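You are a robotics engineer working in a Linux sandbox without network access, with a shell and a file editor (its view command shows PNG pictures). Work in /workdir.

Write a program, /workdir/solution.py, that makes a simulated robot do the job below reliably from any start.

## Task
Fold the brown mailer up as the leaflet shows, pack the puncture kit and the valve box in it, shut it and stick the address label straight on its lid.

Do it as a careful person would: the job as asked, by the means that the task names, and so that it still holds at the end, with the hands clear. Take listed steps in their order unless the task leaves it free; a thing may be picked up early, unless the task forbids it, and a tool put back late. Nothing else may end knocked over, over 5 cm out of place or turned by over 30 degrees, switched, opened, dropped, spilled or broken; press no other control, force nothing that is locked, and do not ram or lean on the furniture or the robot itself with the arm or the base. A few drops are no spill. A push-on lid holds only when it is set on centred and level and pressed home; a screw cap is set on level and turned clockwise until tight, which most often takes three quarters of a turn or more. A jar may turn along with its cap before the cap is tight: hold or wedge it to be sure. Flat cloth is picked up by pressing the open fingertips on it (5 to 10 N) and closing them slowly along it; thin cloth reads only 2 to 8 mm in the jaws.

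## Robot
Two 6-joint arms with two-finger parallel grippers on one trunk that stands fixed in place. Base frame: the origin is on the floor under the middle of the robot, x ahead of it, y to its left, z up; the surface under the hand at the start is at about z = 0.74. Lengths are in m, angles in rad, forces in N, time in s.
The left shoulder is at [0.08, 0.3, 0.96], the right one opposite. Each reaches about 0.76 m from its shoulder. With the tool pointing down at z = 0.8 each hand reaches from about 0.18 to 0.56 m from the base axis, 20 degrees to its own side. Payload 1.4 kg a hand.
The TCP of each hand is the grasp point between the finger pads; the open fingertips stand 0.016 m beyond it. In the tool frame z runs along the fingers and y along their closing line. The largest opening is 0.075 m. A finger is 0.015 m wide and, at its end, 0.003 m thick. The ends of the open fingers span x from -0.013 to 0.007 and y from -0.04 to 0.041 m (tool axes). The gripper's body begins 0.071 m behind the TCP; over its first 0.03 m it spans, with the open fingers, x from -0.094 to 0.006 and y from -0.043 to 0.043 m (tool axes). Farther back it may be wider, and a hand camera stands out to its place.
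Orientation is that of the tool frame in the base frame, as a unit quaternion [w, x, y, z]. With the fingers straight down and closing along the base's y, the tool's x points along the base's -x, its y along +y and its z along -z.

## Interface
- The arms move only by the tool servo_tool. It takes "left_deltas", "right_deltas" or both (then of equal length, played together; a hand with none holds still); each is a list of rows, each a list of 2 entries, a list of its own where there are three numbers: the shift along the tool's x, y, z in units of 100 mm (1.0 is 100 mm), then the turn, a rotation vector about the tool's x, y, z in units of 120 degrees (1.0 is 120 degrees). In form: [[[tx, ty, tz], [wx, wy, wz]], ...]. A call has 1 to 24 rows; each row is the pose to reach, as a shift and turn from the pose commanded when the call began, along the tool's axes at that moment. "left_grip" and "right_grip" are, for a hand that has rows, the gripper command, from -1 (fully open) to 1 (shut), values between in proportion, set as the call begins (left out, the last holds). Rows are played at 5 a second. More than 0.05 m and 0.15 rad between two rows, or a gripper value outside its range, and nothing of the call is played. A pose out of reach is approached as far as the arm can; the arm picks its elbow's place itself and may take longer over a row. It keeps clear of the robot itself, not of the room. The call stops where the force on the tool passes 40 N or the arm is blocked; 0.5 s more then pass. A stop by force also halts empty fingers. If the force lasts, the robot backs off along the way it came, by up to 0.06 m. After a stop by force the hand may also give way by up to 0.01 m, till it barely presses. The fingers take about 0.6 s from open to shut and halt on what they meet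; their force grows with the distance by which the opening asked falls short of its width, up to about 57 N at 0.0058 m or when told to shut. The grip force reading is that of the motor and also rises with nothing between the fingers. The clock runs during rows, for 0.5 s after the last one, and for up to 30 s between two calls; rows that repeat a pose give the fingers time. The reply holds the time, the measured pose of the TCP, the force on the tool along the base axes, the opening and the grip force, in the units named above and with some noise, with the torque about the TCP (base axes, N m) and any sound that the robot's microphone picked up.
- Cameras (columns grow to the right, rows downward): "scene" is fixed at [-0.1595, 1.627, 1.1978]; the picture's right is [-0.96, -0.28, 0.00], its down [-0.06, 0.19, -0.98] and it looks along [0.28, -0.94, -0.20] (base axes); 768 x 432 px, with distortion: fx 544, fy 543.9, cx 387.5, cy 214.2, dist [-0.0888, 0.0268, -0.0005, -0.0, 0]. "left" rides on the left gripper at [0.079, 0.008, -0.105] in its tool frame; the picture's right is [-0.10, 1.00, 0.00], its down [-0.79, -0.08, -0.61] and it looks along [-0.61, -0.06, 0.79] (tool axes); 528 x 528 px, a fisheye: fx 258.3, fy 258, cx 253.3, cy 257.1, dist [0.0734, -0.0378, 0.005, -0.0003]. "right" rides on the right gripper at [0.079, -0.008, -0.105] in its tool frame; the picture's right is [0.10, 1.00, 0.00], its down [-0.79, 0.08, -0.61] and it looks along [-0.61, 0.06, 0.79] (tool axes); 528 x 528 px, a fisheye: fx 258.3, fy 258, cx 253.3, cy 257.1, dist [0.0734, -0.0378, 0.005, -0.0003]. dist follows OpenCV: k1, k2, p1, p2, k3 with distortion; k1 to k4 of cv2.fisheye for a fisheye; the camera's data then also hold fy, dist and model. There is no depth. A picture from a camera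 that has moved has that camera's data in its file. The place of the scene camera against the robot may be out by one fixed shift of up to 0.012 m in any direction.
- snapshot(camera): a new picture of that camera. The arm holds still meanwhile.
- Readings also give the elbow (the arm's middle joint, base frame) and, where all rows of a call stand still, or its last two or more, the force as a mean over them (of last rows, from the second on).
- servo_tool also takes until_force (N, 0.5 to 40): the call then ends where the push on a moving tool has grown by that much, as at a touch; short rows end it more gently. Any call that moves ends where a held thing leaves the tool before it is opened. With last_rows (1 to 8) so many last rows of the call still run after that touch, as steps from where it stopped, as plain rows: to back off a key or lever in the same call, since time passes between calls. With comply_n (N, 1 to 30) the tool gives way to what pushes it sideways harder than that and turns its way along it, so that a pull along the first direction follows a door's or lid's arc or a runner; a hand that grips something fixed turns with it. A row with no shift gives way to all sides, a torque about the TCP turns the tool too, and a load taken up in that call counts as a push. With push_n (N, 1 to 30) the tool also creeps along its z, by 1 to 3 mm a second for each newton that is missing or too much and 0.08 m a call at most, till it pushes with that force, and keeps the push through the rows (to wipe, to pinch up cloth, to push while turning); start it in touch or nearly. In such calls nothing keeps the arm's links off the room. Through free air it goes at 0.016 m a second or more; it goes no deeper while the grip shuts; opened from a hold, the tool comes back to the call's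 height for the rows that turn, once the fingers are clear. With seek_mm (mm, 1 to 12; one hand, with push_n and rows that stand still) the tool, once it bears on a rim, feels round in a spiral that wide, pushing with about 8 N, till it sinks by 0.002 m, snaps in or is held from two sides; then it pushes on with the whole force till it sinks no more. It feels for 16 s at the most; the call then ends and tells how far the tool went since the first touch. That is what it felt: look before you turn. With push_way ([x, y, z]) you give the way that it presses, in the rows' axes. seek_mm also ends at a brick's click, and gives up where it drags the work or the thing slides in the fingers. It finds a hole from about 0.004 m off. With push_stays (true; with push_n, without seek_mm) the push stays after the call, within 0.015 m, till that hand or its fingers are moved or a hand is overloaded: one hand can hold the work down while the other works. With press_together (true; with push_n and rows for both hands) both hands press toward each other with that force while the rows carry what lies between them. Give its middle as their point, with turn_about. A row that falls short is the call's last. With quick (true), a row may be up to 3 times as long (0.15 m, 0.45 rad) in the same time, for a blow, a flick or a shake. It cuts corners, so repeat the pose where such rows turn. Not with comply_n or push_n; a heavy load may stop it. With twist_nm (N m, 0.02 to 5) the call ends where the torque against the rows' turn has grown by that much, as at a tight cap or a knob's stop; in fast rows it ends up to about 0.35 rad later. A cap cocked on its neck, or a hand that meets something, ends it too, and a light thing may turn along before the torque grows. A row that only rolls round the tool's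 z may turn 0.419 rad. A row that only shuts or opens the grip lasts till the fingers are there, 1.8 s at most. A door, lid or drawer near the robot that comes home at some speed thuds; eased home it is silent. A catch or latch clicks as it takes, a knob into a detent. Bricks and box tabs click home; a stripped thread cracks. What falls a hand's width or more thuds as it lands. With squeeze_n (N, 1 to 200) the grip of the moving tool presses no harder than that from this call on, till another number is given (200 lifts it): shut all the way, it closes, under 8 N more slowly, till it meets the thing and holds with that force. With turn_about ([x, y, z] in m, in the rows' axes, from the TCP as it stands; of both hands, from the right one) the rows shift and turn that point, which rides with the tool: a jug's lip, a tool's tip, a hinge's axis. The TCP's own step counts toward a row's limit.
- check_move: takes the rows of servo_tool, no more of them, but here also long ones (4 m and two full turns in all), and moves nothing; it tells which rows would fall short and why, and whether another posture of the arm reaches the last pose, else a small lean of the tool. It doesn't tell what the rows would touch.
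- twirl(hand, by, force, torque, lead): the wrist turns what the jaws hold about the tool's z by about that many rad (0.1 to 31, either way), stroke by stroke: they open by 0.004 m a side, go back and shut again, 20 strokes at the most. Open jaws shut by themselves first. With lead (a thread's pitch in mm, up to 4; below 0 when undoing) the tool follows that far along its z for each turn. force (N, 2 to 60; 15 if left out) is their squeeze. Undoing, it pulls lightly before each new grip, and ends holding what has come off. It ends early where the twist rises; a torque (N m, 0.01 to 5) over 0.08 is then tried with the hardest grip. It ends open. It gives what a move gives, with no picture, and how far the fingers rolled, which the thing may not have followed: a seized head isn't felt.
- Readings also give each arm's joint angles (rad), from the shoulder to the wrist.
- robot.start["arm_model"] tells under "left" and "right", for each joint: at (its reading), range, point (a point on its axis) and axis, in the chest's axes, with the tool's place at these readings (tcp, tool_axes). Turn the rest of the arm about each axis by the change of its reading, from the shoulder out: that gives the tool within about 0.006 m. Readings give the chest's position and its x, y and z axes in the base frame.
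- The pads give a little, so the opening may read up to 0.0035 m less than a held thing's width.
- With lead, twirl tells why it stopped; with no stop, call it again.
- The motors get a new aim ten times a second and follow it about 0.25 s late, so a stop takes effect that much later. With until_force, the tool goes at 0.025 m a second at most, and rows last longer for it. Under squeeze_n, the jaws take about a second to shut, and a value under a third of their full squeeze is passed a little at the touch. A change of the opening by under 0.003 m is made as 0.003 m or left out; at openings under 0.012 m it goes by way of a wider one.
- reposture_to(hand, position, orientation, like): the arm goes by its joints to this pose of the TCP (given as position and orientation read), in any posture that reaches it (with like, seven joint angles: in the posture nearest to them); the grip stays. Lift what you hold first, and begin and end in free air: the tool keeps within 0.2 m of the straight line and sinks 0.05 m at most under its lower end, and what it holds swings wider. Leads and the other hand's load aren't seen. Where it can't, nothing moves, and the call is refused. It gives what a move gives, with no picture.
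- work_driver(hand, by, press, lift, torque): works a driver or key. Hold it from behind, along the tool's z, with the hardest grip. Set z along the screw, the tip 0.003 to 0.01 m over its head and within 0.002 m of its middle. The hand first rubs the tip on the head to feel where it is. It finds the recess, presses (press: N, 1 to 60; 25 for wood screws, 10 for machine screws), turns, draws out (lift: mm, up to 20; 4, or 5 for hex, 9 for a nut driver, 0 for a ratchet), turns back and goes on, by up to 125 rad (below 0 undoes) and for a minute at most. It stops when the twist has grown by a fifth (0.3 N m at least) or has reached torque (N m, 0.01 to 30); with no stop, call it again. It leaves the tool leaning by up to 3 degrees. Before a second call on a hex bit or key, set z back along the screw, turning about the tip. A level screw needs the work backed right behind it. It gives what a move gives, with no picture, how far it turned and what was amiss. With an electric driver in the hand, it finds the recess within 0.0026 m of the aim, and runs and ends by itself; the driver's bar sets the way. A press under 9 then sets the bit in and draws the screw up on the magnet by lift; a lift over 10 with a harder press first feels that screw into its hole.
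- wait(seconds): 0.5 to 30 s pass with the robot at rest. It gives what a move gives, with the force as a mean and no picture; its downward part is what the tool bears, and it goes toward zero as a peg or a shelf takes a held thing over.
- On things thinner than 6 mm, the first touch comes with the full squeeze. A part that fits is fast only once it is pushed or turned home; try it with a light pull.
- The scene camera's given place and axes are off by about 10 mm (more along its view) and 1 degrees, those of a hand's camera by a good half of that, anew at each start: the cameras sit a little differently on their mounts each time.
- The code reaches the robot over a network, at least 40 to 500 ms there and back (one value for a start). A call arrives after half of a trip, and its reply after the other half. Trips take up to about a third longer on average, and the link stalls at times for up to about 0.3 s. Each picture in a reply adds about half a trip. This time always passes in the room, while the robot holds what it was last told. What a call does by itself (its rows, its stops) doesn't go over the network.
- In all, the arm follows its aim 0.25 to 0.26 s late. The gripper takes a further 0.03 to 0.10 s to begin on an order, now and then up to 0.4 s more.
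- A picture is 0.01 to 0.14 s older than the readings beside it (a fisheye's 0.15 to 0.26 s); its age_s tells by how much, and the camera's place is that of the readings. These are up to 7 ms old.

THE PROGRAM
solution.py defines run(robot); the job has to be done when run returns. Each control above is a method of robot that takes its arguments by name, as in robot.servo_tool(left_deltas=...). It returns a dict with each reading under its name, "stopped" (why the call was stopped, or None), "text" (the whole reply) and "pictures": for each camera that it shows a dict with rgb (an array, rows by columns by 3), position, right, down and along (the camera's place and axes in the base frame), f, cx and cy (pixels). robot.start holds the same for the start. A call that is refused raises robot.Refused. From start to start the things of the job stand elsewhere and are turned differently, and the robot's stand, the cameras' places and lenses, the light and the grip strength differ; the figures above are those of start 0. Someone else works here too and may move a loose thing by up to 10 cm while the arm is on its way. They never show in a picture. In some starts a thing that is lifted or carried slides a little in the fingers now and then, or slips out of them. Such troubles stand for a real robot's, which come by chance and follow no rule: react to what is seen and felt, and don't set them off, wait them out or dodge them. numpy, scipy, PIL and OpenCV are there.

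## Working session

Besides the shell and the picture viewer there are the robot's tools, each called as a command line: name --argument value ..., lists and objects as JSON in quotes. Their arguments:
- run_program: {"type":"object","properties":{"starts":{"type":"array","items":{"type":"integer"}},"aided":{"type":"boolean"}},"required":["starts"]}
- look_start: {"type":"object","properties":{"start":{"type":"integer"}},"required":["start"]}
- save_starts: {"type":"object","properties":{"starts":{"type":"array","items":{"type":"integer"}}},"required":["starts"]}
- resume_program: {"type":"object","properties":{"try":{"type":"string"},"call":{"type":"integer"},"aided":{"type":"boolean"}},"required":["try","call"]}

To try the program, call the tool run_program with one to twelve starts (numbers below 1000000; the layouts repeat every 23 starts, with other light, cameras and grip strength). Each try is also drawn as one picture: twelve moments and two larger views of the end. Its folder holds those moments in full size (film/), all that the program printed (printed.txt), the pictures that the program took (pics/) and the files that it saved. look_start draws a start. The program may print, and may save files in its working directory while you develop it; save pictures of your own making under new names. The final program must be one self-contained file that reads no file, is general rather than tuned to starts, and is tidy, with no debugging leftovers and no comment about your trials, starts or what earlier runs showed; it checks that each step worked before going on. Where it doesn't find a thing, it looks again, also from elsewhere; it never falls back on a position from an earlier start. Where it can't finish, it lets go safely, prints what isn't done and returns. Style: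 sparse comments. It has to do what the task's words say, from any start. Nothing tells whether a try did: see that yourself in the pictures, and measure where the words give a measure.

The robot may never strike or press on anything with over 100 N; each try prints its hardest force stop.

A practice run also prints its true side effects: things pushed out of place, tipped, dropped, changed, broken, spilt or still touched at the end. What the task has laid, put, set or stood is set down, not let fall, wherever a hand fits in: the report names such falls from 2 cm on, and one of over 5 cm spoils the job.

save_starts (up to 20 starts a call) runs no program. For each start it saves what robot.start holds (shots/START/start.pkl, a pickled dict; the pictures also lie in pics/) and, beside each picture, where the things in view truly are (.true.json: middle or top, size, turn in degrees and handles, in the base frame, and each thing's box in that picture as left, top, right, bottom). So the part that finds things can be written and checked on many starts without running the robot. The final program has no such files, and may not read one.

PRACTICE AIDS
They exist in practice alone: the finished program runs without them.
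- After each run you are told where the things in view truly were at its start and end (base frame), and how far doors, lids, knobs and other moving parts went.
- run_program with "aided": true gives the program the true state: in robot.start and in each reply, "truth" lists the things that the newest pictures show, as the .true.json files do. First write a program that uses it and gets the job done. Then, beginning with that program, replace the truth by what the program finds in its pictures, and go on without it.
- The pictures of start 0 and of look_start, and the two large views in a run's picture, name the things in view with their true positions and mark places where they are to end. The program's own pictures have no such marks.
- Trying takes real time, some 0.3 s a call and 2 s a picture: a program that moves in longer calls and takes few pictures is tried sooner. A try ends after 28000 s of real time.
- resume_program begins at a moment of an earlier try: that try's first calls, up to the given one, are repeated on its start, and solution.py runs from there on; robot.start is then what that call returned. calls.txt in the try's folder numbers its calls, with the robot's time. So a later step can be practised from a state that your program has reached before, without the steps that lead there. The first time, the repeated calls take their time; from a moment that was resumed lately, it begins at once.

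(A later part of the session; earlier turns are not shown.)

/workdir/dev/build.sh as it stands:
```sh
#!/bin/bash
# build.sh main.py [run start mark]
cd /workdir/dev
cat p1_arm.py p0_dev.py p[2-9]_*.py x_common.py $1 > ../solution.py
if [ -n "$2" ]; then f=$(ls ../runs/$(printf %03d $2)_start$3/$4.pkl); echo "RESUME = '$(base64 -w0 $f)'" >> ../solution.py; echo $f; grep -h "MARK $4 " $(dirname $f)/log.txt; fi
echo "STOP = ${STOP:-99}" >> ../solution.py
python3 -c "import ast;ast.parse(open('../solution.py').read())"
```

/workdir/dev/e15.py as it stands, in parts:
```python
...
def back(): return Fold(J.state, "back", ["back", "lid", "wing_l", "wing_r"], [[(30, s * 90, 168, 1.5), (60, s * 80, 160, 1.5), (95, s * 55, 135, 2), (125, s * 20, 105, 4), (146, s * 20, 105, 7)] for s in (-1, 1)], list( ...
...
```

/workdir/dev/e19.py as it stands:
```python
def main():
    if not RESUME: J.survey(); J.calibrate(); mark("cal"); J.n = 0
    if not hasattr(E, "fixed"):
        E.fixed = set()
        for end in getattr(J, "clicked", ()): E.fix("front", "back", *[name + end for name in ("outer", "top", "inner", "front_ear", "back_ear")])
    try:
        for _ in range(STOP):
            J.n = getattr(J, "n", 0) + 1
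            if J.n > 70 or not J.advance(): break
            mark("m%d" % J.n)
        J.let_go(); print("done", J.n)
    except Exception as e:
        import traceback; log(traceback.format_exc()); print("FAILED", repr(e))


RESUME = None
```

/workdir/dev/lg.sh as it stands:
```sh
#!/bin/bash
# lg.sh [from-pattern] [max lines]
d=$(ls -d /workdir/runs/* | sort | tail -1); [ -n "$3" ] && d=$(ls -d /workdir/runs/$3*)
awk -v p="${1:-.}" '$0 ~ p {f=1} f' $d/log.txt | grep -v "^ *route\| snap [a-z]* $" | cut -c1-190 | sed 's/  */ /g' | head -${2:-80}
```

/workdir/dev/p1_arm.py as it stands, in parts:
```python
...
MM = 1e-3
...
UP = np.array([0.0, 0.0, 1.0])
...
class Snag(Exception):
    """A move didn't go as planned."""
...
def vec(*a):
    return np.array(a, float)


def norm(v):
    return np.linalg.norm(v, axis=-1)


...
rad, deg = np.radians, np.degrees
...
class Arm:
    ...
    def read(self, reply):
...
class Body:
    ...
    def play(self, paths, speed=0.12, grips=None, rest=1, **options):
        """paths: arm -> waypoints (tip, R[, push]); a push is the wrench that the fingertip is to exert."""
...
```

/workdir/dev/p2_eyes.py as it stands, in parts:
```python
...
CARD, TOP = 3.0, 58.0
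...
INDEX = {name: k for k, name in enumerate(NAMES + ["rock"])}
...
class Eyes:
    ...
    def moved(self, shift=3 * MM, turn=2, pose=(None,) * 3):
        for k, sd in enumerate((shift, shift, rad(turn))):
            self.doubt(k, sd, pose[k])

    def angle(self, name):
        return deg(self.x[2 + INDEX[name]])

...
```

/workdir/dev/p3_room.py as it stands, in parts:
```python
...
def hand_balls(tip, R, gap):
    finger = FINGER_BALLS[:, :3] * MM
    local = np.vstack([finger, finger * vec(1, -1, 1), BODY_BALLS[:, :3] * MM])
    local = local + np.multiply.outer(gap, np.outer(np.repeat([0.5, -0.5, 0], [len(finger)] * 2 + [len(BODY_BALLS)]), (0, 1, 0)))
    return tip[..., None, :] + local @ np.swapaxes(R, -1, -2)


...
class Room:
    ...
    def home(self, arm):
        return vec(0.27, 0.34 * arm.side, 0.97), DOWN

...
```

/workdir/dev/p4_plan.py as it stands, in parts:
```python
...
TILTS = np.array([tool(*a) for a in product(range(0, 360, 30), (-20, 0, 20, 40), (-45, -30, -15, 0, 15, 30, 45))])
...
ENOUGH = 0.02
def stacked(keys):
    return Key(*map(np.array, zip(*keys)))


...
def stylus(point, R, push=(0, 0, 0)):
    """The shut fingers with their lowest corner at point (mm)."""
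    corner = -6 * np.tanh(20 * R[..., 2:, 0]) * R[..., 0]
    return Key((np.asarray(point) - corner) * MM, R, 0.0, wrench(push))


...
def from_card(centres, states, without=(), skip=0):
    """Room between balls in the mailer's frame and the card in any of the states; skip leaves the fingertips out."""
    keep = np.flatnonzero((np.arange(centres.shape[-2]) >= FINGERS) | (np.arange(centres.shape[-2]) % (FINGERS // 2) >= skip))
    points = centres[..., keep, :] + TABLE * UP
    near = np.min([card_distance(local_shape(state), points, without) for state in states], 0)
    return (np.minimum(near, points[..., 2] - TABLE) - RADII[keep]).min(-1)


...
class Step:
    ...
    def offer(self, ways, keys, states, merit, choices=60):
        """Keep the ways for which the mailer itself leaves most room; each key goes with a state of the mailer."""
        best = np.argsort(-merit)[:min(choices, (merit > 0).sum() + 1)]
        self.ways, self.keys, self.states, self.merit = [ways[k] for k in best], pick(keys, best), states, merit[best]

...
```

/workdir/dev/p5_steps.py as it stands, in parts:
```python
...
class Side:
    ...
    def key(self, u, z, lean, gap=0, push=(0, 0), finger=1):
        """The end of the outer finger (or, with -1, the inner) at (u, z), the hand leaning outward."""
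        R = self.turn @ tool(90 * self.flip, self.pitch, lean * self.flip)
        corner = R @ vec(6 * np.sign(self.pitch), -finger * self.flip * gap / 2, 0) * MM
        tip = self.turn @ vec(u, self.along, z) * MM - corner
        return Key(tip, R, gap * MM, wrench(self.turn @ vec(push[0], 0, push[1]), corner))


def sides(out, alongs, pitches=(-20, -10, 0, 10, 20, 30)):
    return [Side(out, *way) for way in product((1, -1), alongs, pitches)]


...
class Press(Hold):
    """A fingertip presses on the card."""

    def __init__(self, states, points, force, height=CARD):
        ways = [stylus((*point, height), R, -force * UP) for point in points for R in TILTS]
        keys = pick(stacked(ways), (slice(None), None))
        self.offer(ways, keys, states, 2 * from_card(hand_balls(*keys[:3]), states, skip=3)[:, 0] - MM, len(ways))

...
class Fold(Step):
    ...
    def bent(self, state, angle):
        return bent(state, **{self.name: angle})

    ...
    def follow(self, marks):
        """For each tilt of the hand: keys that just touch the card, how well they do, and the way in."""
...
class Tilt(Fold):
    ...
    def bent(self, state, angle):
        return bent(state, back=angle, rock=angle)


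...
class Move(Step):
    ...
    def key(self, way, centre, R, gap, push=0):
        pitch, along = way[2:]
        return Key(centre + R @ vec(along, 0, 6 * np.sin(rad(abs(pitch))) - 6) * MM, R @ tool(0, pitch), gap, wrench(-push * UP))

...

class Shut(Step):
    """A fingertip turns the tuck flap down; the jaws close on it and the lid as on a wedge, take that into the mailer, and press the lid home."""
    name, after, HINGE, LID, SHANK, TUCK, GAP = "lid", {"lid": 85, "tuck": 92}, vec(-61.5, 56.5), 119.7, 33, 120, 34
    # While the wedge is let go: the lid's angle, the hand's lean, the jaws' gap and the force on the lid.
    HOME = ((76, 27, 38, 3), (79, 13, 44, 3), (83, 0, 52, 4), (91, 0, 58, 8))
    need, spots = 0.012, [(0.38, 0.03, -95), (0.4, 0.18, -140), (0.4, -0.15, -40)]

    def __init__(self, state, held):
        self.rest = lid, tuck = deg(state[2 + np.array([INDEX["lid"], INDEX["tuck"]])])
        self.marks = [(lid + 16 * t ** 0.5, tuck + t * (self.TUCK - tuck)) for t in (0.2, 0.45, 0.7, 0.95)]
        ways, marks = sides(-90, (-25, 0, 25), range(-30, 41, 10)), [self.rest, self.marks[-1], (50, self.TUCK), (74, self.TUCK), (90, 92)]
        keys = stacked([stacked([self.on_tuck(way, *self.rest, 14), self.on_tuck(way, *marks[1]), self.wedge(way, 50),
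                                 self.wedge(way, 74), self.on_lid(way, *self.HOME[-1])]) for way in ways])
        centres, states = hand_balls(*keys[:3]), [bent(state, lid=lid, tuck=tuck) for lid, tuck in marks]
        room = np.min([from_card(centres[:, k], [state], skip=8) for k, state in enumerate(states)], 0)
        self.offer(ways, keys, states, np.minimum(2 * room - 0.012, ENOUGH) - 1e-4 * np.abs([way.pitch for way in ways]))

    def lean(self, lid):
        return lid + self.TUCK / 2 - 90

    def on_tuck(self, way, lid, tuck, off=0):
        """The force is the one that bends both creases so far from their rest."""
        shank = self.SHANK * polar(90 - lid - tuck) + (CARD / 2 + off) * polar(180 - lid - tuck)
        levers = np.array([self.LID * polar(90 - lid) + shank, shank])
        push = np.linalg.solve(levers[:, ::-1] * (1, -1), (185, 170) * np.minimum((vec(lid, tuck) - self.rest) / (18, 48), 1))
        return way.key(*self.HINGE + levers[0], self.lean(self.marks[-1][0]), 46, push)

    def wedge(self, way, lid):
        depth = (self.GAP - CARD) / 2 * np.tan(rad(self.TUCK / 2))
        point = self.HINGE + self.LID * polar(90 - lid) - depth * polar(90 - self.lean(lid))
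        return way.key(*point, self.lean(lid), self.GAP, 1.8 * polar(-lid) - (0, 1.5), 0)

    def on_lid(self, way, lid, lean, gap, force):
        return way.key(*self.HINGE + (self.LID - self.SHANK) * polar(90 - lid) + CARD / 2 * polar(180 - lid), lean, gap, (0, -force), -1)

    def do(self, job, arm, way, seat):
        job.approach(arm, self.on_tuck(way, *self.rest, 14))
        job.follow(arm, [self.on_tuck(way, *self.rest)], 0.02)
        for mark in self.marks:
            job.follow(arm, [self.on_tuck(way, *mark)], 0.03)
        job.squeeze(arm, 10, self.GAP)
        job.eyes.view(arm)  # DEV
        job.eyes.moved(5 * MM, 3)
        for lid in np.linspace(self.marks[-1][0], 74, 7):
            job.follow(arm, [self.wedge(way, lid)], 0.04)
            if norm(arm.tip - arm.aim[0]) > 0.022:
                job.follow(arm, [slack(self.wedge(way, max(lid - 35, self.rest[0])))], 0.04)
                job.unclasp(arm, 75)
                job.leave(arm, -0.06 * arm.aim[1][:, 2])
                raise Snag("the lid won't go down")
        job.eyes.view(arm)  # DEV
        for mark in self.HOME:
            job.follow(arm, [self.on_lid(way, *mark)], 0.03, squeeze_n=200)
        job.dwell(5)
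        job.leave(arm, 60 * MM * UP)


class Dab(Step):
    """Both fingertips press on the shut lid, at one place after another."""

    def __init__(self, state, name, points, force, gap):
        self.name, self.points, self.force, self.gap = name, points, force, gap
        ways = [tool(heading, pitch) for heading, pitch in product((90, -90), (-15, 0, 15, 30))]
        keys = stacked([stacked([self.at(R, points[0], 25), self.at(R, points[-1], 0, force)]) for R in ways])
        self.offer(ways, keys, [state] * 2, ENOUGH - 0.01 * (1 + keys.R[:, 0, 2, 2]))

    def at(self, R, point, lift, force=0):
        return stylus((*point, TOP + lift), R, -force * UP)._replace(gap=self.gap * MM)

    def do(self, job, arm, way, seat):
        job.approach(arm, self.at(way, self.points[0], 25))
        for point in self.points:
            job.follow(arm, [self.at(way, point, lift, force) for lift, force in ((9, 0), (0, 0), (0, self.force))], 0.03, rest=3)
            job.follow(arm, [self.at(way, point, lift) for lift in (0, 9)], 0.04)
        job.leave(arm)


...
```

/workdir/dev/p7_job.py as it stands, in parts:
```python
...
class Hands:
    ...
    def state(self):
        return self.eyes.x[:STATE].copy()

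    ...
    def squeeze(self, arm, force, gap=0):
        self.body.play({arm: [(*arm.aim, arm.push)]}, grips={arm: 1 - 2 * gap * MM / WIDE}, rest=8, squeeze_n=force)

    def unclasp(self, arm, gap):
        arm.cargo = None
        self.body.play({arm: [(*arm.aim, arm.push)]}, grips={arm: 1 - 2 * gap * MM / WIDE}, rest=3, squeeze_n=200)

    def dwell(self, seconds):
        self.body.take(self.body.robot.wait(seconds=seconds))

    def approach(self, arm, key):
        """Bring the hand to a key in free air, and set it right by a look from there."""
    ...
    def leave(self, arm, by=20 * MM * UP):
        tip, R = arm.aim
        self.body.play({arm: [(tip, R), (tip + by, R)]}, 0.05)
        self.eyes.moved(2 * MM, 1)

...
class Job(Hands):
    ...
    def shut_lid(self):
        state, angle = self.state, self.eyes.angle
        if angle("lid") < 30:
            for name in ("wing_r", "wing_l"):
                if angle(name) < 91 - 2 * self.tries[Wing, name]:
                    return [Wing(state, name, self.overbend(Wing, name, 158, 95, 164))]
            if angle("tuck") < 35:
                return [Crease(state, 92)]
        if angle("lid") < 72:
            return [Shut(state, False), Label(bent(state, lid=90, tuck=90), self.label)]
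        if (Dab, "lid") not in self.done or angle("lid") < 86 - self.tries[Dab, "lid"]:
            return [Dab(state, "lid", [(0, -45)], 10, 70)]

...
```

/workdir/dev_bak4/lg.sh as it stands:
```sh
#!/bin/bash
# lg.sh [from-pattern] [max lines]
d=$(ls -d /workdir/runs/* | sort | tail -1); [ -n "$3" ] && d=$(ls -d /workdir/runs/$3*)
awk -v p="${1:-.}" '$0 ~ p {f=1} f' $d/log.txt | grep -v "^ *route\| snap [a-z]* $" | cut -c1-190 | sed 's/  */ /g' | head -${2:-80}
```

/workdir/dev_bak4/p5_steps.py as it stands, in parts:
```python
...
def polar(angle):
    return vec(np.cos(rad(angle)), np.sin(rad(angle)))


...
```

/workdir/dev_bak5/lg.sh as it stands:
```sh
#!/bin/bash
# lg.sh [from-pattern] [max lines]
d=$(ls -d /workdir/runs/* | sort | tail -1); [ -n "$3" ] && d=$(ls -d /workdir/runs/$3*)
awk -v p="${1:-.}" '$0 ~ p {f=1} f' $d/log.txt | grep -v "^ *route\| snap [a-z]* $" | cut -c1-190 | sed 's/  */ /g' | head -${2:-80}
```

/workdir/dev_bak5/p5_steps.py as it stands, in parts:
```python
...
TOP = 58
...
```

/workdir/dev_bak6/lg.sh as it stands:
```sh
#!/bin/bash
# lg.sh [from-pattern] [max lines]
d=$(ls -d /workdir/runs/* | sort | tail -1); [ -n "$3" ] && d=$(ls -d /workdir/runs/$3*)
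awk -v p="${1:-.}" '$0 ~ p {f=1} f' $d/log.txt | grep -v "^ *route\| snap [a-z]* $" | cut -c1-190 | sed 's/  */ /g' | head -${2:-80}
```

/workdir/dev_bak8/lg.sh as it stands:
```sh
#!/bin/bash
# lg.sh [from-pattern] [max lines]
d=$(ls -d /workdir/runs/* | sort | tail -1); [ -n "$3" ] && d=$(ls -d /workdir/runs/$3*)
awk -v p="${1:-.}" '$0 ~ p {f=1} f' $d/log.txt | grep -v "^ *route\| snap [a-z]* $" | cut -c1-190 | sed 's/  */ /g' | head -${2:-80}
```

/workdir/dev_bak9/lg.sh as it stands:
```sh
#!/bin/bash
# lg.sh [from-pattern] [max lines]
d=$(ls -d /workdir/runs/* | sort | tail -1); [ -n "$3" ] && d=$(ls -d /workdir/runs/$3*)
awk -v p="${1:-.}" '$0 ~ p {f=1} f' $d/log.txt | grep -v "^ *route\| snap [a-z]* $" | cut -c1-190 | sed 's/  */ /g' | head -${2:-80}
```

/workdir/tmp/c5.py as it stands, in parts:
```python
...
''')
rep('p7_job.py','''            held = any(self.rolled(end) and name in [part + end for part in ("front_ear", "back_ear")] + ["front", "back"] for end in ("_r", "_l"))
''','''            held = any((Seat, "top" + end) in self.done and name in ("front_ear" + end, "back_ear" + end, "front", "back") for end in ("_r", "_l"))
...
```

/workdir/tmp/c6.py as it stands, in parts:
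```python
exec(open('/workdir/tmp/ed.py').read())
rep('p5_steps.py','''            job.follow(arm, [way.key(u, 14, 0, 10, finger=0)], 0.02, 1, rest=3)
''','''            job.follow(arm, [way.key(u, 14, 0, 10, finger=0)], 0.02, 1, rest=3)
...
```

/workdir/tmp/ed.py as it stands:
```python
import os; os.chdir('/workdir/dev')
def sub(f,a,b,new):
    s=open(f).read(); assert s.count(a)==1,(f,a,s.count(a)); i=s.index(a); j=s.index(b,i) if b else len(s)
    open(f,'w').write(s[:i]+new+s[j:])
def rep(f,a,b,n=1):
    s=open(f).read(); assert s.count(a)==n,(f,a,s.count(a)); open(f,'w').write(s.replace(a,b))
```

View /workdir/tmp/a.png

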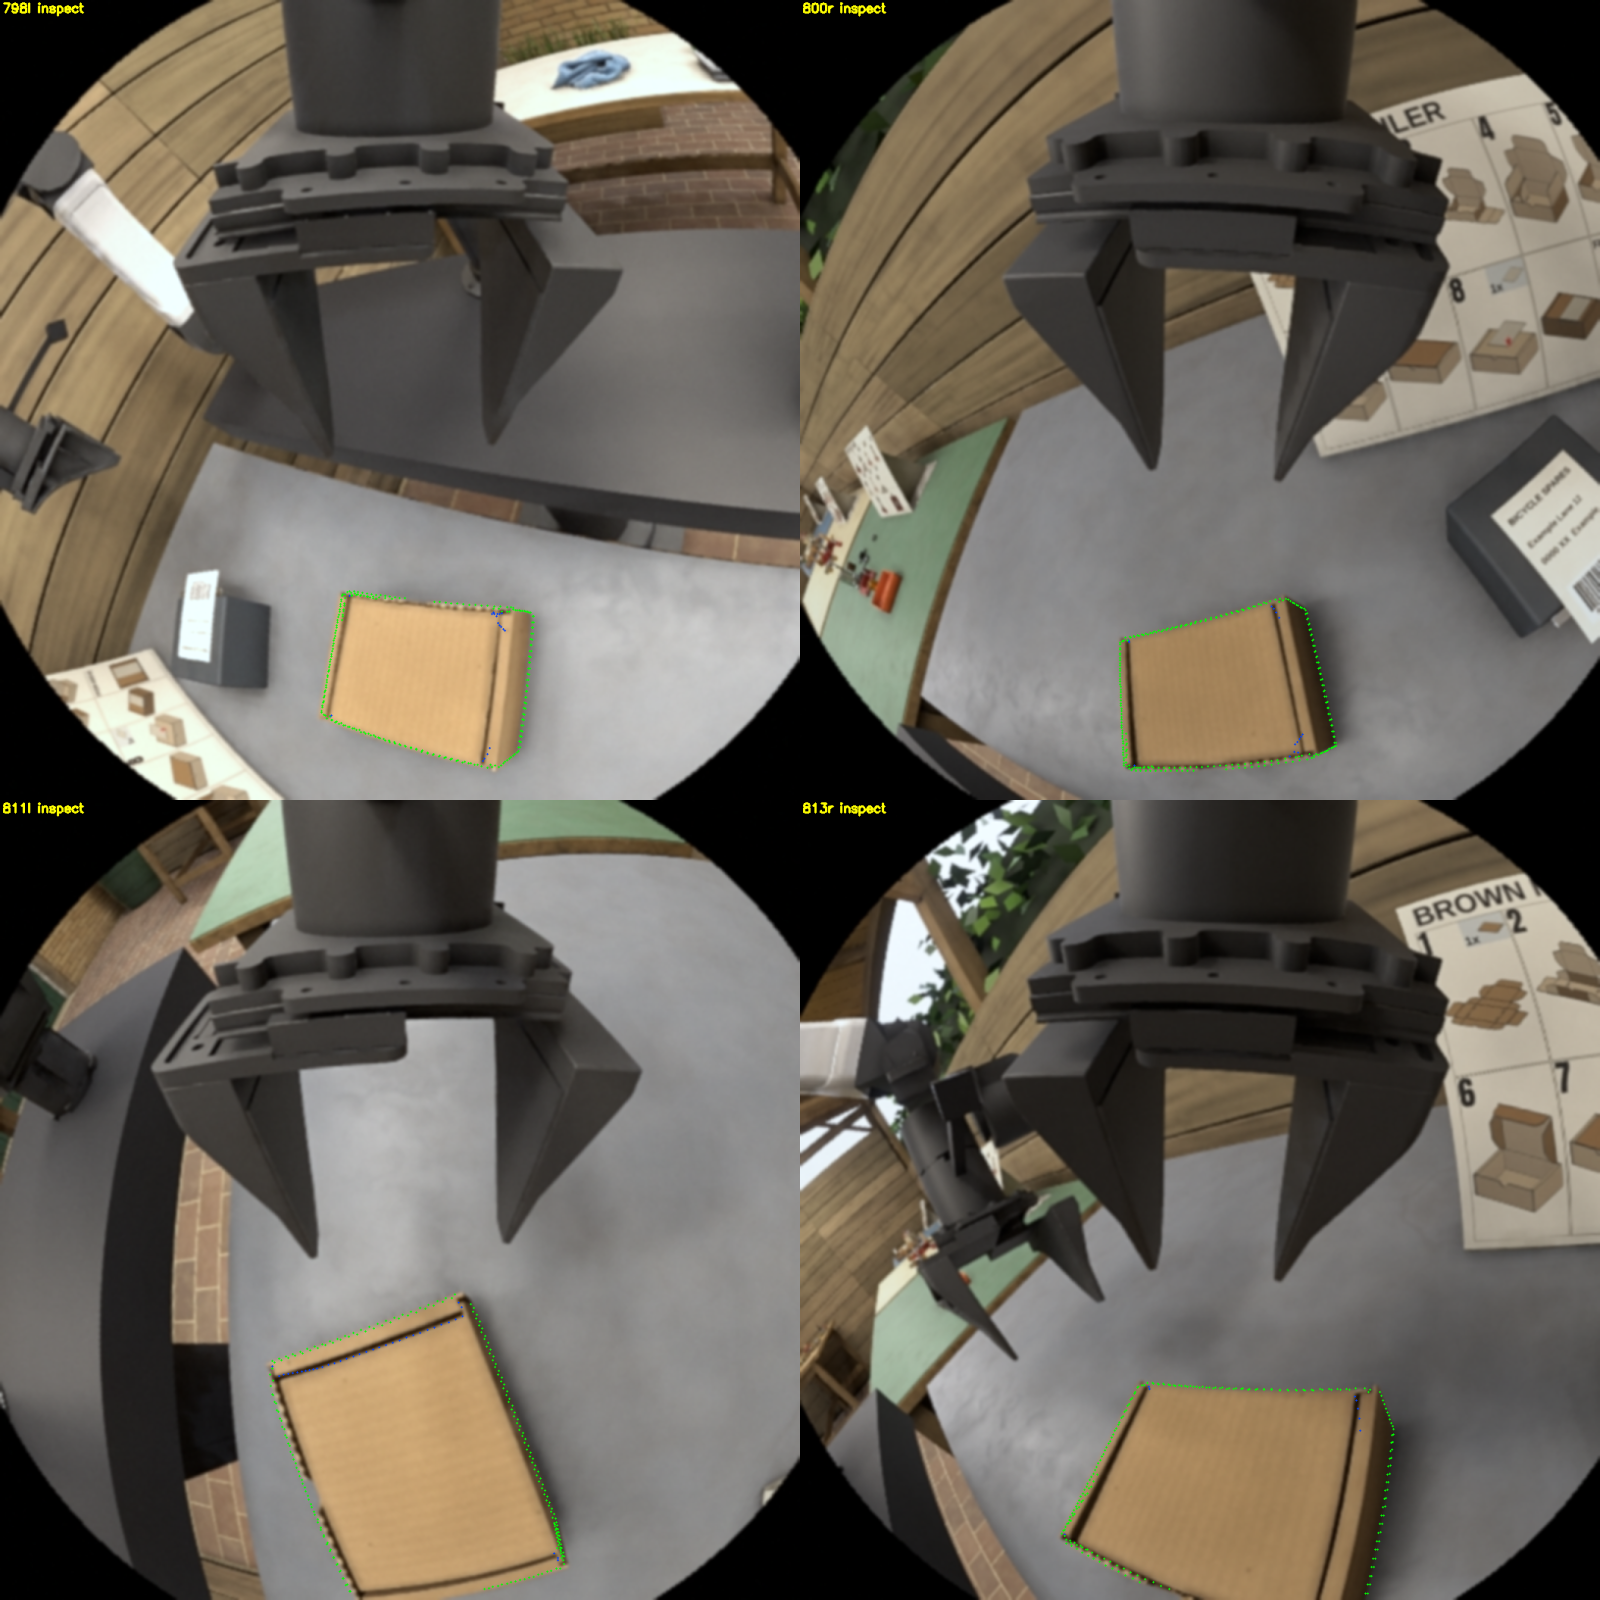

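```bash
cd /workdir/dev; cat > /workdir/tmp/e1.py <<'EOF'
exec(open('/workdir/tmp/ed.py').read())
sub('p5_steps.py', 'class Shut(Step):', 'class Dab(Step):', '''class Shut(Step):
    """A fingertip turns the tuck flap down; the jaws close on it and the lid as on a wedge, take that into the mailer, and press the lid home."""
    name, after = "lid", {"lid": 88, "tuck": 90}
    HINGE, LID, SHANK, TUCK = vec(-61.5, 56.5), 119.7, 33, 120
    # While the wedge is let go: the lid's angle, the hand's lean, the jaws' gap and the force on the lid.
    HOME = ((76, 27, 40, 3), (79, 13, 48, 3), (83, 0, 58, 4), (91, 0, 68, 8))
    need, spots = 0.012, [(0.38, 0.03, -95), (0.4, 0.18, -140), (0.4, -0.15, -40)]

    def __init__(self, state):
        self.rest = lid, tuck = deg(state[2 + np.array([INDEX["lid"], INDEX["tuck"]])])
        self.marks = [(lid + np.clip(45 - lid, 0, 16) * t ** 0.5, tuck + t * (self.TUCK - tuck)) for t in (0.2, 0.45, 0.7, 0.95)]
        ways, marks = sides(-90, (-25, 0, 25), range(-30, 41, 10)), [self.rest, self.marks[-1], (55, self.TUCK), (74, self.TUCK), (90, 92)]
        keys = stacked([stacked([self.on_tuck(way, *self.rest, 14), self.on_tuck(way, *marks[1]), self.wedge(way, 55),
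                                 self.wedge(way, 74), self.on_lid(way, *self.HOME[-1])]) for way in ways])
        centres, states = hand_balls(*keys[:3]), [bent(state, lid=lid, tuck=tuck) for lid, tuck in marks]
        room = np.min([from_card(centres[:, k], [state], skip=8) for k, state in enumerate(states)], 0)
        self.offer(ways, keys, states, np.minimum(2 * room - 0.012, ENOUGH) - 1e-4 * np.abs([way.pitch for way in ways]))
        if lid > 8:
            # On a lid that leans forward the push would shove the mailer back.
            self.hold = Press(states, list(product((-81, 81), (-35, 0, 35))), 14, TOP, TILTS[np.abs(TILTS[:, 0, 0]) < 0.5])

    def lean(self, lid):
        return lid + self.TUCK / 2 - 90

    def on_tuck(self, way, lid, tuck, off=0):
        """The force is the one that bends both creases so far from their rest."""
        shank = self.SHANK * polar(90 - lid - tuck) + (CARD / 2 + off) * polar(180 - lid - tuck)
        levers = np.array([self.LID * polar(90 - lid) + shank, shank])
        push = np.linalg.solve(levers[:, ::-1] * (1, -1), (185, 170) * np.minimum((vec(lid, tuck) - self.rest) / (18, 48), 1))
        return way.key(*self.HINGE + levers[0], self.lean(self.marks[-1][0]), 46, push)

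    def wedge(self, way, lid):
        lever = self.LID * polar(90 - lid) - self.SHANK * polar(90 - self.lean(lid))
        return way.key(*self.HINGE + lever, self.lean(lid), 34, (0, -230 / max(lever[0], 55)), 0)

    def on_lid(self, way, lid, lean, gap, force):
        return way.key(*self.HINGE + (self.LID - self.SHANK - 4) * polar(90 - lid) + CARD / 2 * polar(180 - lid), lean, gap, (0, -force), -1)

    def tuck_in(self, job, arm, way):
        job.follow(arm, [self.on_tuck(way, *self.rest)], 0.02)
        for mark in self.marks:
            job.follow(arm, [self.on_tuck(way, *mark)], 0.03)
        job.squeeze(arm, 10, 34)
        job.eyes.moved(5 * MM, 3)
        for lid in np.linspace(self.marks[-1][0], 74, 7):
            job.follow(arm, [self.wedge(way, lid)], 0.04)
            if norm(arm.tip - arm.aim[0]) > 0.022:
                job.body.play({arm: [arm.pose]}, 0.04)
                raise Snag("the lid won't go down")
        for mark in self.HOME:
            job.follow(arm, [self.on_lid(way, *mark)], 0.03, squeeze_n=200)
        job.dwell(5)

    def do(self, job, arm, way, seat):
        job.approach(arm, self.on_tuck(way, *self.rest, 14))
        try:
            self.tuck_in(job, arm, way)
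        finally:
            job.unclasp(arm, 75)
            job.leave(arm, -0.06 * arm.aim[1][:, 2])


''')
rep('p7_job.py', 'Shut(state, False)', 'Shut(state)')
rep('p5_steps.py', '''    def __init__(self, states, points, force, height=CARD):
        ways = [stylus((*point, height), R, -force * UP) for point in points for R in TILTS]''', '''    def __init__(self, states, points, force, height=CARD, tilts=TILTS):
        ways = [stylus((*point, height), R, -force * UP) for point in points for R in tilts]''')
rep('p5_steps.py', '''    """Both fingertips press on the shut lid, at one place after another."""
''', '''    """Both fingertips press on the shut lid, at one place after another."""
    after = {"lid": 90}
''')
rep('p7_job.py', '''        if (Dab, "lid") not in self.done or angle("lid") < 86 - self.tries[Dab, "lid"]:''', '''        if (Dab, "lid") not in self.done or angle("lid") < 84 - 3 * self.tries[Dab, "lid"]:''')
EOF
python3 /workdir/tmp/e1.py; ./build.sh e19.py 69 5 m24; sed -n 1,233p p3_room.py
```

```text
../runs/069_start5/m24.pkl
MARK m24 628


# ---------------------------------------------------------------- keeping clear

# Balls (x, y, z, radius) in mm from the fingertip, in the tool's axes.
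FINGER_BALLS = vec((0, 2, -4, 4), (0, 3, -15, 6), (-10, 3, -22, 6), (-2, 6, -32, 8), (-20, 5, -36, 7), (-4, 10, -50, 10),
                   (-22, 9, -52, 9), (-40, 6, -50, 8), (-6, 13, -72, 13), (-30, 13, -72, 13), (-55, 10, -70, 11),
                   (-72, 8, -72, 9), (-87, 6, -76, 7))
BODY_BALLS = vec(*[(x, y, -102, 16) for x in (-79, -56, -32, -9) for y in (-28, 0, 28)],
                 (0, 0, -141, 11), (30, 0, -139, 13), (60, 0, -137, 14), (91, 0, -135, 22),
                 (-44, 0, -135, 29), (-44, 0, -160, 29), (-44, 0, -185, 29))
RADII = np.r_[FINGER_BALLS[:, 3], FINGER_BALLS[:, 3], BODY_BALLS[:, 3], 31, 31, 30, 40, [38] * 5, 50, 30, 20] * MM
FINGERS = 2 * len(FINGER_BALLS)
LINK = np.arange(len(RADII)) >= FINGERS + len(BODY_BALLS) - 4
# The robot keeps its own links farther apart than it does its hands.
KEEP_OFF = np.r_[0.009 * LINK[:-3], 0.02, 0.025, 0.03]
WIDE = 0.075


def hand_balls(tip, R, gap):
    finger = FINGER_BALLS[:, :3] * MM
    local = np.vstack([finger, finger * vec(1, -1, 1), BODY_BALLS[:, :3] * MM])
    local = local + np.multiply.outer(gap, np.outer(np.repeat([0.5, -0.5, 0], [len(finger)] * 2 + [len(BODY_BALLS)]), (0, 1, 0)))
    return tip[..., None, :] + local @ np.swapaxes(R, -1, -2)


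def balls(side, q, gap):
    """Centres of the balls that cover a hand and its forearm."""
    points, axes, R = chain(side, q)
    shoulder, elbow, knuckle, wrist = (points[..., k, None, :] for k in (1, 2, 3, 4))
    motor = wrist + side * axes[..., 4, None, :] * vec([0.04], [0.068]) + 0.1 * (knuckle - wrist)
    bow = np.cross(axes[..., 2, None, :], elbow - knuckle) * vec(0, 0.03, 0.06, 0.06, 0.06, 0.04, 0)[:, None]
    return np.concatenate([hand_balls(points[..., 5, :] + R @ HAND, R, gap), motor, (wrist + knuckle) / 2,
                           knuckle + (elbow - knuckle) * np.linspace(0, 1, 7)[:, None] + bow,
                           elbow + (shoulder - elbow) * vec([0.25], [0.5])], -2)


class Block:
    """An upright box."""

    def __init__(self, x, y, yaw, size, floor=TABLE):
        self.centre, self.yaw, self.half = vec(x, y, floor + size[2] / 2), yaw, vec(*size) / 2

    def distance(self, points):
        return norm(np.maximum(np.abs((points - self.centre) @ rz(self.yaw)) - self.half, 0))

    @property
    def pose(self):
        return np.r_[self.centre[:2], self.yaw]

    def silhouette(self, eye):
        """Points on the outline as seen from eye, in the block's axes, and the way that each edge runs."""
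        facing = (eye - self.centre) @ rz(self.yaw) * vec([1], [-1]) > self.half
        points, ways = [], []
        for k, a, b in product(range(3), (0, 1), (0, 1)):
            i, j = (k + 1) % 3, (k + 2) % 3
            if facing[a, i] != facing[b, j]:
                for t in np.linspace(-0.85, 0.85, int(self.half[k] / (2 * MM))):
                    points.append(np.roll((t, 1 - 2 * a, 1 - 2 * b), k) * self.half)
                    ways.append(np.eye(3)[k])
        return np.array(points), np.array(ways)

    def trace(self, view, image, least, reaches=(26, 16, 10, 6, 4, 3), height_sd=1.5 * MM):
        """Move the block so that its outline lies where the image falls off. Gives the share of it that matches."""
        start = np.r_[self.centre, self.yaw]
        x, info = start.copy(), np.diag(vec(0.03, 0.03, height_sd, 0.5) ** -2)
        for reach in reaches:
            local, ways = self.silhouette(view.p)

            def pixels(x, ahead=0):
                return view.project(x[:3] + (local + ahead * ways) @ rz(-x[3]))

            normal = unit((pixels(x, MM) - pixels(x)) @ rz(1.571)[:2, :2])
            normal *= np.sign(((pixels(x) - view.project(x[:3])) * normal).sum(1))[:, None]
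            steps = np.arange(-reach - 2, reach + 2.1, 0.5)
            line = view.sample(image, pixels(x)[:, None] + normal[:, None] * steps[None, :, None])
            score = (line[:, 1:-5] - line[:, 5:-1]) / 2 + (line[:, :-6] - line[:, 6:]) / 2
            offset, height = peak(score * np.exp(-0.5 * (steps[3:-3] / (1.5 * reach)) ** 2), steps[3:-3])
            target = pixels(x) + normal * offset[:, None]
            seen = view.inside(pixels(x))
            for _ in range(3):
                error = ((pixels(x) - target) * normal).sum(1)
                J = np.transpose([((pixels(x + d) - target) * normal).sum(1) - error for d in np.eye(4) * 1e-5]) / 1e-5
                weight = seen * (height > least) / (1 + (4 * error / reach) ** 2) / (reach / 2) ** 2
                x -= np.linalg.solve(info + J.T @ (J * weight[:, None]), info @ (x - start) + J.T @ (weight * error))
            self.centre, self.yaw = x[:3].copy(), x[3]
        return np.sum(seen & (height > least) & (np.abs(error) < 1 + 1.2 * MM * norm(J[:, :3]))) / max(seen.sum(), 0.7 * len(seen))

    def outline(self, inset=0):
        corners = vec((1, 1, 0), (-1, 1, 0), (-1, -1, 0), (1, -1, 0)) * (self.half - inset)
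        edges = [np.linspace(a, b, int(norm(b - a) / 0.015) + 2) for a, b in zip(corners, np.roll(corners, 1, 0))]
        return self.centre + np.vstack(edges) @ rz(-self.yaw)

    def frame(self):
        return np.vstack([self.outline() + level * self.half * UP for level in (-1, 0, 1)])


SHELF = Block(0, 0, 0, (0.3, 0.84, 0.063), 0.83)
SHELF_MARGIN = 0.022


def card_distance(shape, points, without=()):
    best = np.full(points.shape[:-1], np.inf)
    for k, name in enumerate(NAMES):
        if name not in without:
            local = (points - shape.t[k]) @ shape.R[k]
            best = np.minimum(best, np.hypot(np.maximum(beyond_outline(k, local[..., :2]), 0), local[..., 2]))
    return best - CARD / 2 * MM


def apart(a, b):
    """Least room between two arms' balls; b may hold several poses."""
    pad = RADII + KEEP_OFF
    b = b.reshape(-1, 3)
    squares = (a * a).sum(-1)[..., None] + (b * b).sum(-1) - 2 * a @ b.T
    return (np.sqrt(np.maximum(squares, 0)) - pad[:, None] - np.resize(pad, len(b))).min((-1, -2))


class Room:
    """What the arms must stay clear of, and ways round it."""
    # By how much chance may sway the choice among plans, so that one that has failed isn't made again.
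    whim, chance = 0, np.random.default_rng(0)

    def __init__(self, body, eyes):
        self.body, self.eyes = body, eyes
        self.blocks = {}
        self.table = Block(0.5, 0, 0, (0.7, 1, 0))

    def without(self, *names):
        room = copy(self)
        room.blocks = {name: block for name, block in self.blocks.items() if name not in names}
        return room

    def swayed(self, scores):
        return scores - self.whim * self.chance.random(np.shape(scores))

    def on_table(self, points):
        """How far the points are inside the table's edge."""
        return (self.table.half - np.abs((points - self.table.centre) @ rz(self.table.yaw)))[..., :2].min(-1)

    def set_off(self, view, hide=True):
        """Mark where the view has bare table behind the mailer, and what other things may hide."""
        view.backdrop = np.zeros_like(view.clear)
        cv2.fillPoly(view.backdrop, [np.int32(view.project(self.table.outline(0.015)))], 1)
        for name, block in [("shelf", SHELF), *self.blocks.items()]:
            view.paint(view.clear if hide and name in ("shelf", "feeder") else view.backdrop, block.frame())
        return view

    def other(self, arm):
        return self.body.arms[arm.side > 0]

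    def standing(self, arm):
        return balls(arm.side, np.array([inverse(arm.side, *pose) for pose in (arm.aim, arm.command)]), arm.gap)

    def free(self, centres):
        """Room between the balls and everything but the mailer, the other arm and, for fingers, the table."""
        room = SHELF.distance(centres) - SHELF_MARGIN
        room[..., FINGERS:] = np.minimum(room, centres[..., 2] - TABLE)[..., FINGERS:]
        room[..., 0] = np.minimum(room[..., 0], self.on_table(centres[..., 0, :]) + 0.02 + 10 * np.maximum(centres[..., 0, 2] - TABLE - 8 * MM, 0))
        for block in self.blocks.values():
            room = np.minimum(room, block.distance(centres))
        return (room - RADII).min(-1)

    def clearance(self, arm, q, gap):
        centres, shapes = balls(arm.side, q, gap), self.eyes.shapes
        near = np.min([centres[..., 2] - TABLE] + [card_distance(shape, centres) for shape in shapes], 0) - RADII
        room = [near.min(-1), self.free(centres), apart(centres, self.standing(self.other(arm)))]
        if arm.cargo is not None:
            tip, R = forward(arm.side, q)
            points = tip[..., None, :] + arm.cargo @ np.swapaxes(R, -1, -2)
            room += [card_distance(shapes[0], points).min(-1)] + [block.distance(points).min(-1) for block in self.blocks.values()]
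        return np.min(room, 0)

    def home(self, arm):
        return vec(0.27, 0.34 * arm.side, 0.97), DOWN

    def route(self, arm, goal, gap, margin=0.018, detours=0):
        """Joint angles along a short way to the goal that keeps clear; it may be tight only near its ends."""
        side, poses = arm.side, [arm.aim, goal, self.home(arm)]
        for (tip, R), length in product(poses[:2], (0.03, 0.07, 0.13, 0.22)):
            back = unit((foot(side) - tip) * vec(1, 1, 0))
            for way in (UP, -R[:, 2], unit(UP + back), unit(UP - self.eyes.shape.R[0][:, 1]), unit(vec(0, side, 0.4))):
                poses.append((tip + length * way, R))
            poses.append((tip + length * UP + 0.3 * length * back, tool(deg(np.arctan2(-back[1], -back[0])), 25)))
        nodes = np.array([inverse(side, *pose) for pose in poses])
        if detours:
            more = nodes[self.chance.integers(2, size=400)] + self.chance.normal(size=(400, 6)) * self.chance.uniform(0.05, 0.45, (400, 1))
            nodes = np.vstack([nodes, more[self.clearance(arm, more, gap) > margin][:detours]])
        nodes = np.vstack([nodes[:2], nodes[2:][leeway(nodes[2:]) > 0.03]])
        ends = balls(side, nodes[:2], gap)
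        tight = self.clearance(arm, nodes[:2], gap) - 1.5 * MM
        marks = balls(side, nodes, gap)[:, [0, FINGERS - 1, FINGERS + 15, -12]]
        lengths = norm(marks[:, None] - marks[None]).max(-1) + 0.02 * norm(nodes[:, None] - nodes[None])

        def steps(i, j):
            return nodes[i] + np.linspace(0, 1, int(lengths[i, j] / 0.008) + 2)[1:, None] * (nodes[j] - nodes[i])

        def lack(i, j):
            q = steps(i, j)
            gone = norm(balls(side, q, gap)[:, None, :FINGERS] - ends[None, :, :FINGERS]).max(-1)
            needed = np.minimum(margin, (tight + 0.12 * gone).min(1))
            return max(0, (needed - self.clearance(arm, q, gap)).max())

        queue, reached = [(0, 0, False, [0])], set()
        while True:
            _, cost, checked, way = heappop(queue)
            if way[-1] in reached:
                continue
            if not checked and len(way) > 1:
                cost += 100 * lack(*way[-2:])
                heappush(queue, (cost + lengths[way[-1], 1], cost, True, way))
                continue
            if way[-1] == 1:
                log("   route", way, "cost %.2f" % cost, "tight", tight * 1e3, "DETOUR" * bool(detours))  # DEV
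                legs = list(zip(way, way[1:]))
                if not detours and max(lack(*leg) for leg in legs) > 0.008:
                    return self.route(arm, goal, gap, margin, 40)
                return np.vstack([steps(*leg) for leg in legs])
            reached.add(way[-1])
            for j in set(range(len(nodes))) - reached:
                onward = cost + lengths[way[-1], j] + 0.02
                heappush(queue, (onward + lengths[j, 1], onward, False, way + [j]))

    def go(self, arm, tip, R, gap=None, speed=0.14):
        """Take the hand to a pose through free air, opening it to gap once it is clear of things."""
        def roomy(q):
            return np.minimum(self.clearance(arm, q, arm.gap), self.clearance(arm, q, gap)) > 0.014

        if gap is not None and abs(gap - arm.gap) > 4 * MM and not roomy(inverse(arm.side, *arm.aim)):
            way = self.route(arm, self.home(arm), arm.gap)
            self.body.play({arm: list(zip(*forward(arm.side, way[:roomy(way).argmax() + 1])))}, speed)
        way = self.route(arm, (tip, R), arm.gap if gap is None else gap)
        self.body.play({arm: list(zip(*forward(arm.side, way)))}, speed, None if gap is None else {arm: 1 - 2 * gap / WIDE})
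```

resume_program --try "069_start5" --call 628 --aided true

```text
start 5: the program ran to its end; ended at 2143 s after 254 calls; force stops 0; side effects: none; picture: runs/075_start5/film.png
truly, at the start (base frame, m): brown mailer middle [0.301, 0.09, 0.741], turned -167.0 degrees; puncture kit middle [0.268, 0.28, 0.748], turned 99.0 degrees; brown mailer inside top [0.302, 0.086, 0.743], turned -167.0 degrees; valve box middle [0.468, 0.365, 0.748], turned 43.0 degrees; address label middle [0.409, -0.286, 0.815], turned -63.0 degrees; brown mailer right back ear middle [0.217, -0.02, 0.741], turned to 0.0 degrees (shut 90.0, open 0.0); brown mailer front wall middle [0.281, 0.177, 0.741], turned to 0.0 degrees (shut 90.0, open 0.0); brown mailer back wall middle [0.321, 0.003, 0.741], turned to -0.0 degrees (shut 90.0, open 0.0); brown mailer left front ear middle [0.386, 0.2, 0.741], turned to -0.0 degrees (shut 90.0, open 0.0); brown mailer right lid wing middle [0.252, -0.104, 0.741], turned to 0.0 degrees (shut 90.0, open 0.0); brown mailer lid middle [0.341, -0.082, 0.741], turned to -0.0 degrees (shut 90.0, open 0.0); brown mailer right outer wall middle [0.193, 0.065, 0.741], turned to 0.0 degrees (shut 90.0, open 0.0); brown mailer left outer wall middle [0.409, 0.116, 0.741], turned to 0.0 degrees (shut 90.0, open 0.0); brown mailer right wall top middle [0.163, 0.058, 0.741], turned to -0.0 degrees (shut 90.0, open 0.0); brown mailer left wall top middle [0.439, 0.123, 0.741], turned to 0.0 degrees (shut 90.0, open 0.0); brown mailer right inner wall middle [0.133, 0.051, 0.741], turned to -0.0 degrees (shut 90.0, open 0.0)
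truly, at the end (base frame, m): brown mailer inside top [0.387, 0.022, 0.743], turned -76.0 degrees; address label middle [0.39, 0.002, 0.796], turned -75.0 degrees; label feeder middle [0.432, -0.274, 0.777], turned -63.0 degrees; brown mailer left wall top middle [0.363, 0.099, 0.797], turned to 81.6 degrees (shut 90.0, open 0.0); brown mailer left outer wall middle [0.363, 0.102, 0.769], turned to 89.6 degrees (shut 90.0, open 0.0); brown mailer left inner wall middle [0.364, 0.095, 0.77], turned to 97.6 degrees (shut 90.0, open 0.0); brown mailer left lid wing middle [0.366, 0.088, 0.774], turned to 97.5 degrees (shut 90.0, open 0.0); brown mailer right wall top middle [0.403, -0.057, 0.796], turned to 92.6 degrees (shut 90.0, open 0.0); brown mailer right outer wall middle [0.404, -0.06, 0.769], turned to 89.5 degrees (shut 90.0, open 0.0); brown mailer lid middle [0.384, 0.021, 0.794], turned to 91.0 degrees (shut 90.0, open 0.0); brown mailer right inner wall middle [0.402, -0.053, 0.769], turned to 86.7 degrees (shut 90.0, open 0.0); brown mailer right lid wing middle [0.4, -0.047, 0.774], turned to 94.1 degrees (shut 90.0, open 0.0); brown mailer front wall middle [0.323, 0.006, 0.769], turned to 89.3 degrees (shut 90.0, open 0.0); brown mailer tuck flap middle [0.326, 0.006, 0.768], turned to 88.5 degrees (shut 90.0, open 0.0); brown mailer back wall middle [0.442, 0.036, 0.769], turned to 91.2 degrees (shut 90.0, open 0.0); mailer leaflet middle [0.671, -0.291, 0.873], turned -89.0 degrees
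truly, parts that move: brown mailer right back ear turns from 90 (shut) to 0 (open) degrees: 0 at the start, 0 to 89.5 on the way, 89.5 at the end; brown mailer front wall turns from 90 (shut) to 0 (open) degrees: 0 at the start, 0 to 90.5 on the way, 89.3 at the end; brown mailer back wall turns from 90 (shut) to 0 (open) degrees: -0 at the start, -0 to 91.4 on the way, 91.2 at the end; brown mailer left front ear turns from 90 (shut) to 0 (open) degrees: -0 at the start, -0 to 89.5 on the way, 89.5 at the end; brown mailer right lid wing turns from 90 (shut) to 0 (open) degrees: 0 at the start, 0 to 158.2 on the way, 94.1 at the end; brown mailer lid turns from 90 (shut) to 0 (open) degrees: -0 at the start, -1.6 to 91.3 on the way, 91 at the end; brown mailer right outer wall turns from 90 (shut) to 0 (open) degrees: 0 at the start, 0 to 89.5 on the way, 89.5 at the end; brown mailer left outer wall turns from 90 (shut) to 0 (open) degrees: 0 at the start, 0 to 89.6 on the way, 89.6 at the end
done 35
```

```bash
cd /workdir/dev; ./lg.sh . 900 | grep -E "PLAN|SEEN|SNAG|!!|MARK|label"
```

```text
PLAN Wing wing_r 20.6 right 60/0/45 60/20/45 60/20/45 60/20/45 seat [(45, 250), -1, 45]
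 SEEN 0.91 [413.8 157.9 -92.8] {'wing_r': 95} off [-3.2 3.9] 0.2 {'top_r': (90, 93), 'inner_r': (90, 87), 'top_l': (90, 82), 'inner_l': (90, 98)} clicks 4
MARK m25 666
PLAN Carry 30.0 [413.8 157.9 -92.8] [360. 25. -90.] 20 20
 SEEN 0.99 [360.1 28.8 -90.1] {'wing_l': 2} off [-0.9 2.8] 0.9 {'top_r': (90, 93), 'inner_r': (90, 87), 'top_l': (90, 82), 'inner_l': (90, 98)} clicks 4
MARK m26 684
PLAN Wing wing_l 24.3 left 0/40/30 0/40/30 0/40/30 0/40/30 seat [(-25, 250), 1, -45]
 SEEN 0.98 [358. 29.8 -90.1] {'wing_l': 98} off [-2. 3.8] 0.9 {'top_r': (90, 93), 'inner_r': (90, 87), 'top_l': (90, 82), 'inner_l': (90, 98)} clicks 4
MARK m27 718
PLAN Carry 30.0 [358. 29.8 -90.1] [ 375. 25. -105.] 9 9
 SEEN 0.99 [ 372.2 28.1 -105.3] {} off [-1.8 5.1] -0.3 {'top_r': (90, 93), 'inner_r': (90, 87), 'top_l': (90, 82)} clicks 4
MARK m28 734
PLAN Crease tuck 20.6 right [(-20, 256), 1, -30] seat 
 SEEN 0.99 [ 370.1 27.3 -105.6] {'tuck': 47, 'wing_r': 98} off [-2.9 3.3] 0.4 {'tuck': (47, 49), 'top_r': (90, 93), 'inner_r': (90, 87), 'wing_r': (98, 94), 'top_l': (90, 82), 'inner_l':
MARK m29 756
PLAN Carry 20.7 [ 370.1 27.3 -105.6] [390. 25. -75.] 14 14
 SEEN 0.90 [387.6 23.2 -75.3] {'wing_r': 95} off [-2.4 3.2] 0.7 {'top_r': (90, 93), 'inner_r': (90, 87), 'top_l': (90, 82), 'inner_l': (90, 98), 'wing_l': (101, 98)} clicks 4
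MARK m30 773
PLAN Shut lid 19.6 left [1, 0, 40] seat 
 SEEN 0.98 [381.1 24.2 -74.7] {'lid': 84, 'tuck': 100} off [-2.9 3.2] 0.3 {'tuck': (100, 96), 'top_r': (90, 93), 'inner_r': (90, 87), 'top_l': (90, 82), 'inner_l': (90, 98), 'wing_l': (10
MARK m31 804
PLAN Dab lid 24.9 left (90, 0, 0) seat 
 SEEN 0.96 [381.2 24.6 -74.6] {'lid': 88} off [-2.8 3.6] 0.4 {'tuck': (100, 91), 'top_r': (90, 93), 'inner_r': (90, 87), 'top_l': (90, 82), 'inner_l': (90, 98), 'wing_l': (101, 98)} click
MARK m32 818
PLAN Label label 22.9 right ['[-1, 0, -10]', 30, 45] seat [ 3. 22. 61.] (0, 40, -30)
 label 0.9743589743589743 [ 406.3 -283.5 815.2] -62.61617352769021
 label 0.9146341463414634 [ 406.8 -282.8 815.5] -62.600249849191336
829 r [314.3 -83.5 95. ] e [-0.7 0.3 0.6] F [ 1. -1. -2.] g 36.4/0 label=(412, -285, 826, -63, 0)
830 r [314.5 -84.3 95.4] e [-0.4 -0.4 1. ] F [-0. -0. -0.] g 0.2/50 label=(417, -282, 832, -63, 0)
831 r [308.2 -55.9 190.7] e [-0.8 0.1 -0.7] F [ 0. -0. -1.] g 0.2/51 label=(421, -278, 893, -63, 66)
{'name': 'address label', 'centre': [0.421, -0.278, 0.893], 'size': [0.076, 0.114, 0.0], 'yaw': -63.0, 'tilt': 66, 'foot_top_z': [0.841, 0.945]}
834 r [ 23.4 0.1 174.2] e [-0.5 0. -1.1] F [ 1. -1. -0.] g 0.2/51 label=(410, 11, 878, -75, 55)
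836 r [ 23.2 -0.5 143.3] e [-0.7 -0.6 0.1] F [0. 0. 1.] g 0.2/51 label=(409, 10, 848, -75, 55)
837 r [ 24.4 -32.8 74.7] e [0.5 0.9 3.1] F [-1. -1. 2.] g 0.2/51 mailer=(384, 21, 742, -75, 0) label=(396, 4, 810, -75, 1) lid=90 tuck=89
{'name': 'address label', 'centre': [0.396, 0.004, 0.81], 'size': [0.076, 0.114, 0.0], 'yaw': -75.0, 'tilt': 1, 'foot_top_z': [0.796, 0.824]}
844 l [ 2.9 15.7 64.2] e [ 0.3 -6.3 2.8] F [-0. -0. 11.] g 0.0/39 w[-2. -1.4 -0. ] label=(396, 4, 809, -75, 2) lid=91 tuck=88
845 r [ 24.4 -33. 72.2] e [0.6 0.7 0.7] F [-0. 1. 0.] g 16.2/0 mailer=(383, 21, 741, -76, 0) label=(393, 3, 805, -75, 2)
846 r [ 23.5 -78.4 75.4] e [-0.4 -0.4 -1.9] F [-2. 2. -1.] g 16.2/0 label=(390, 2, 796, -75, 2)
 SEEN 0.92 [380.7 24.3 -75.1] {} off [-2.3 3.3] 0.9 {'lid': (87, 91), 'tuck': (100, 88), 'top_r': (90, 93), 'inner_r': (90, 87), 'top_l': (90, 82), 'inner_l': (90, 98), 'wing_l': (101, 98
MARK m33 854
PLAN Dab label 23.9 left (90, 15, 0) seat 
 SEEN 0.91 [380.4 24.3 -75.1] {} off [-2.6 3.3] 0.9 {'lid': (86, 91), 'tuck': (100, 88), 'top_r': (90, 93), 'inner_r': (90, 87), 'top_l': (90, 82), 'inner_l': (90, 98), 'wing_l': (101, 98
MARK m34 878
```

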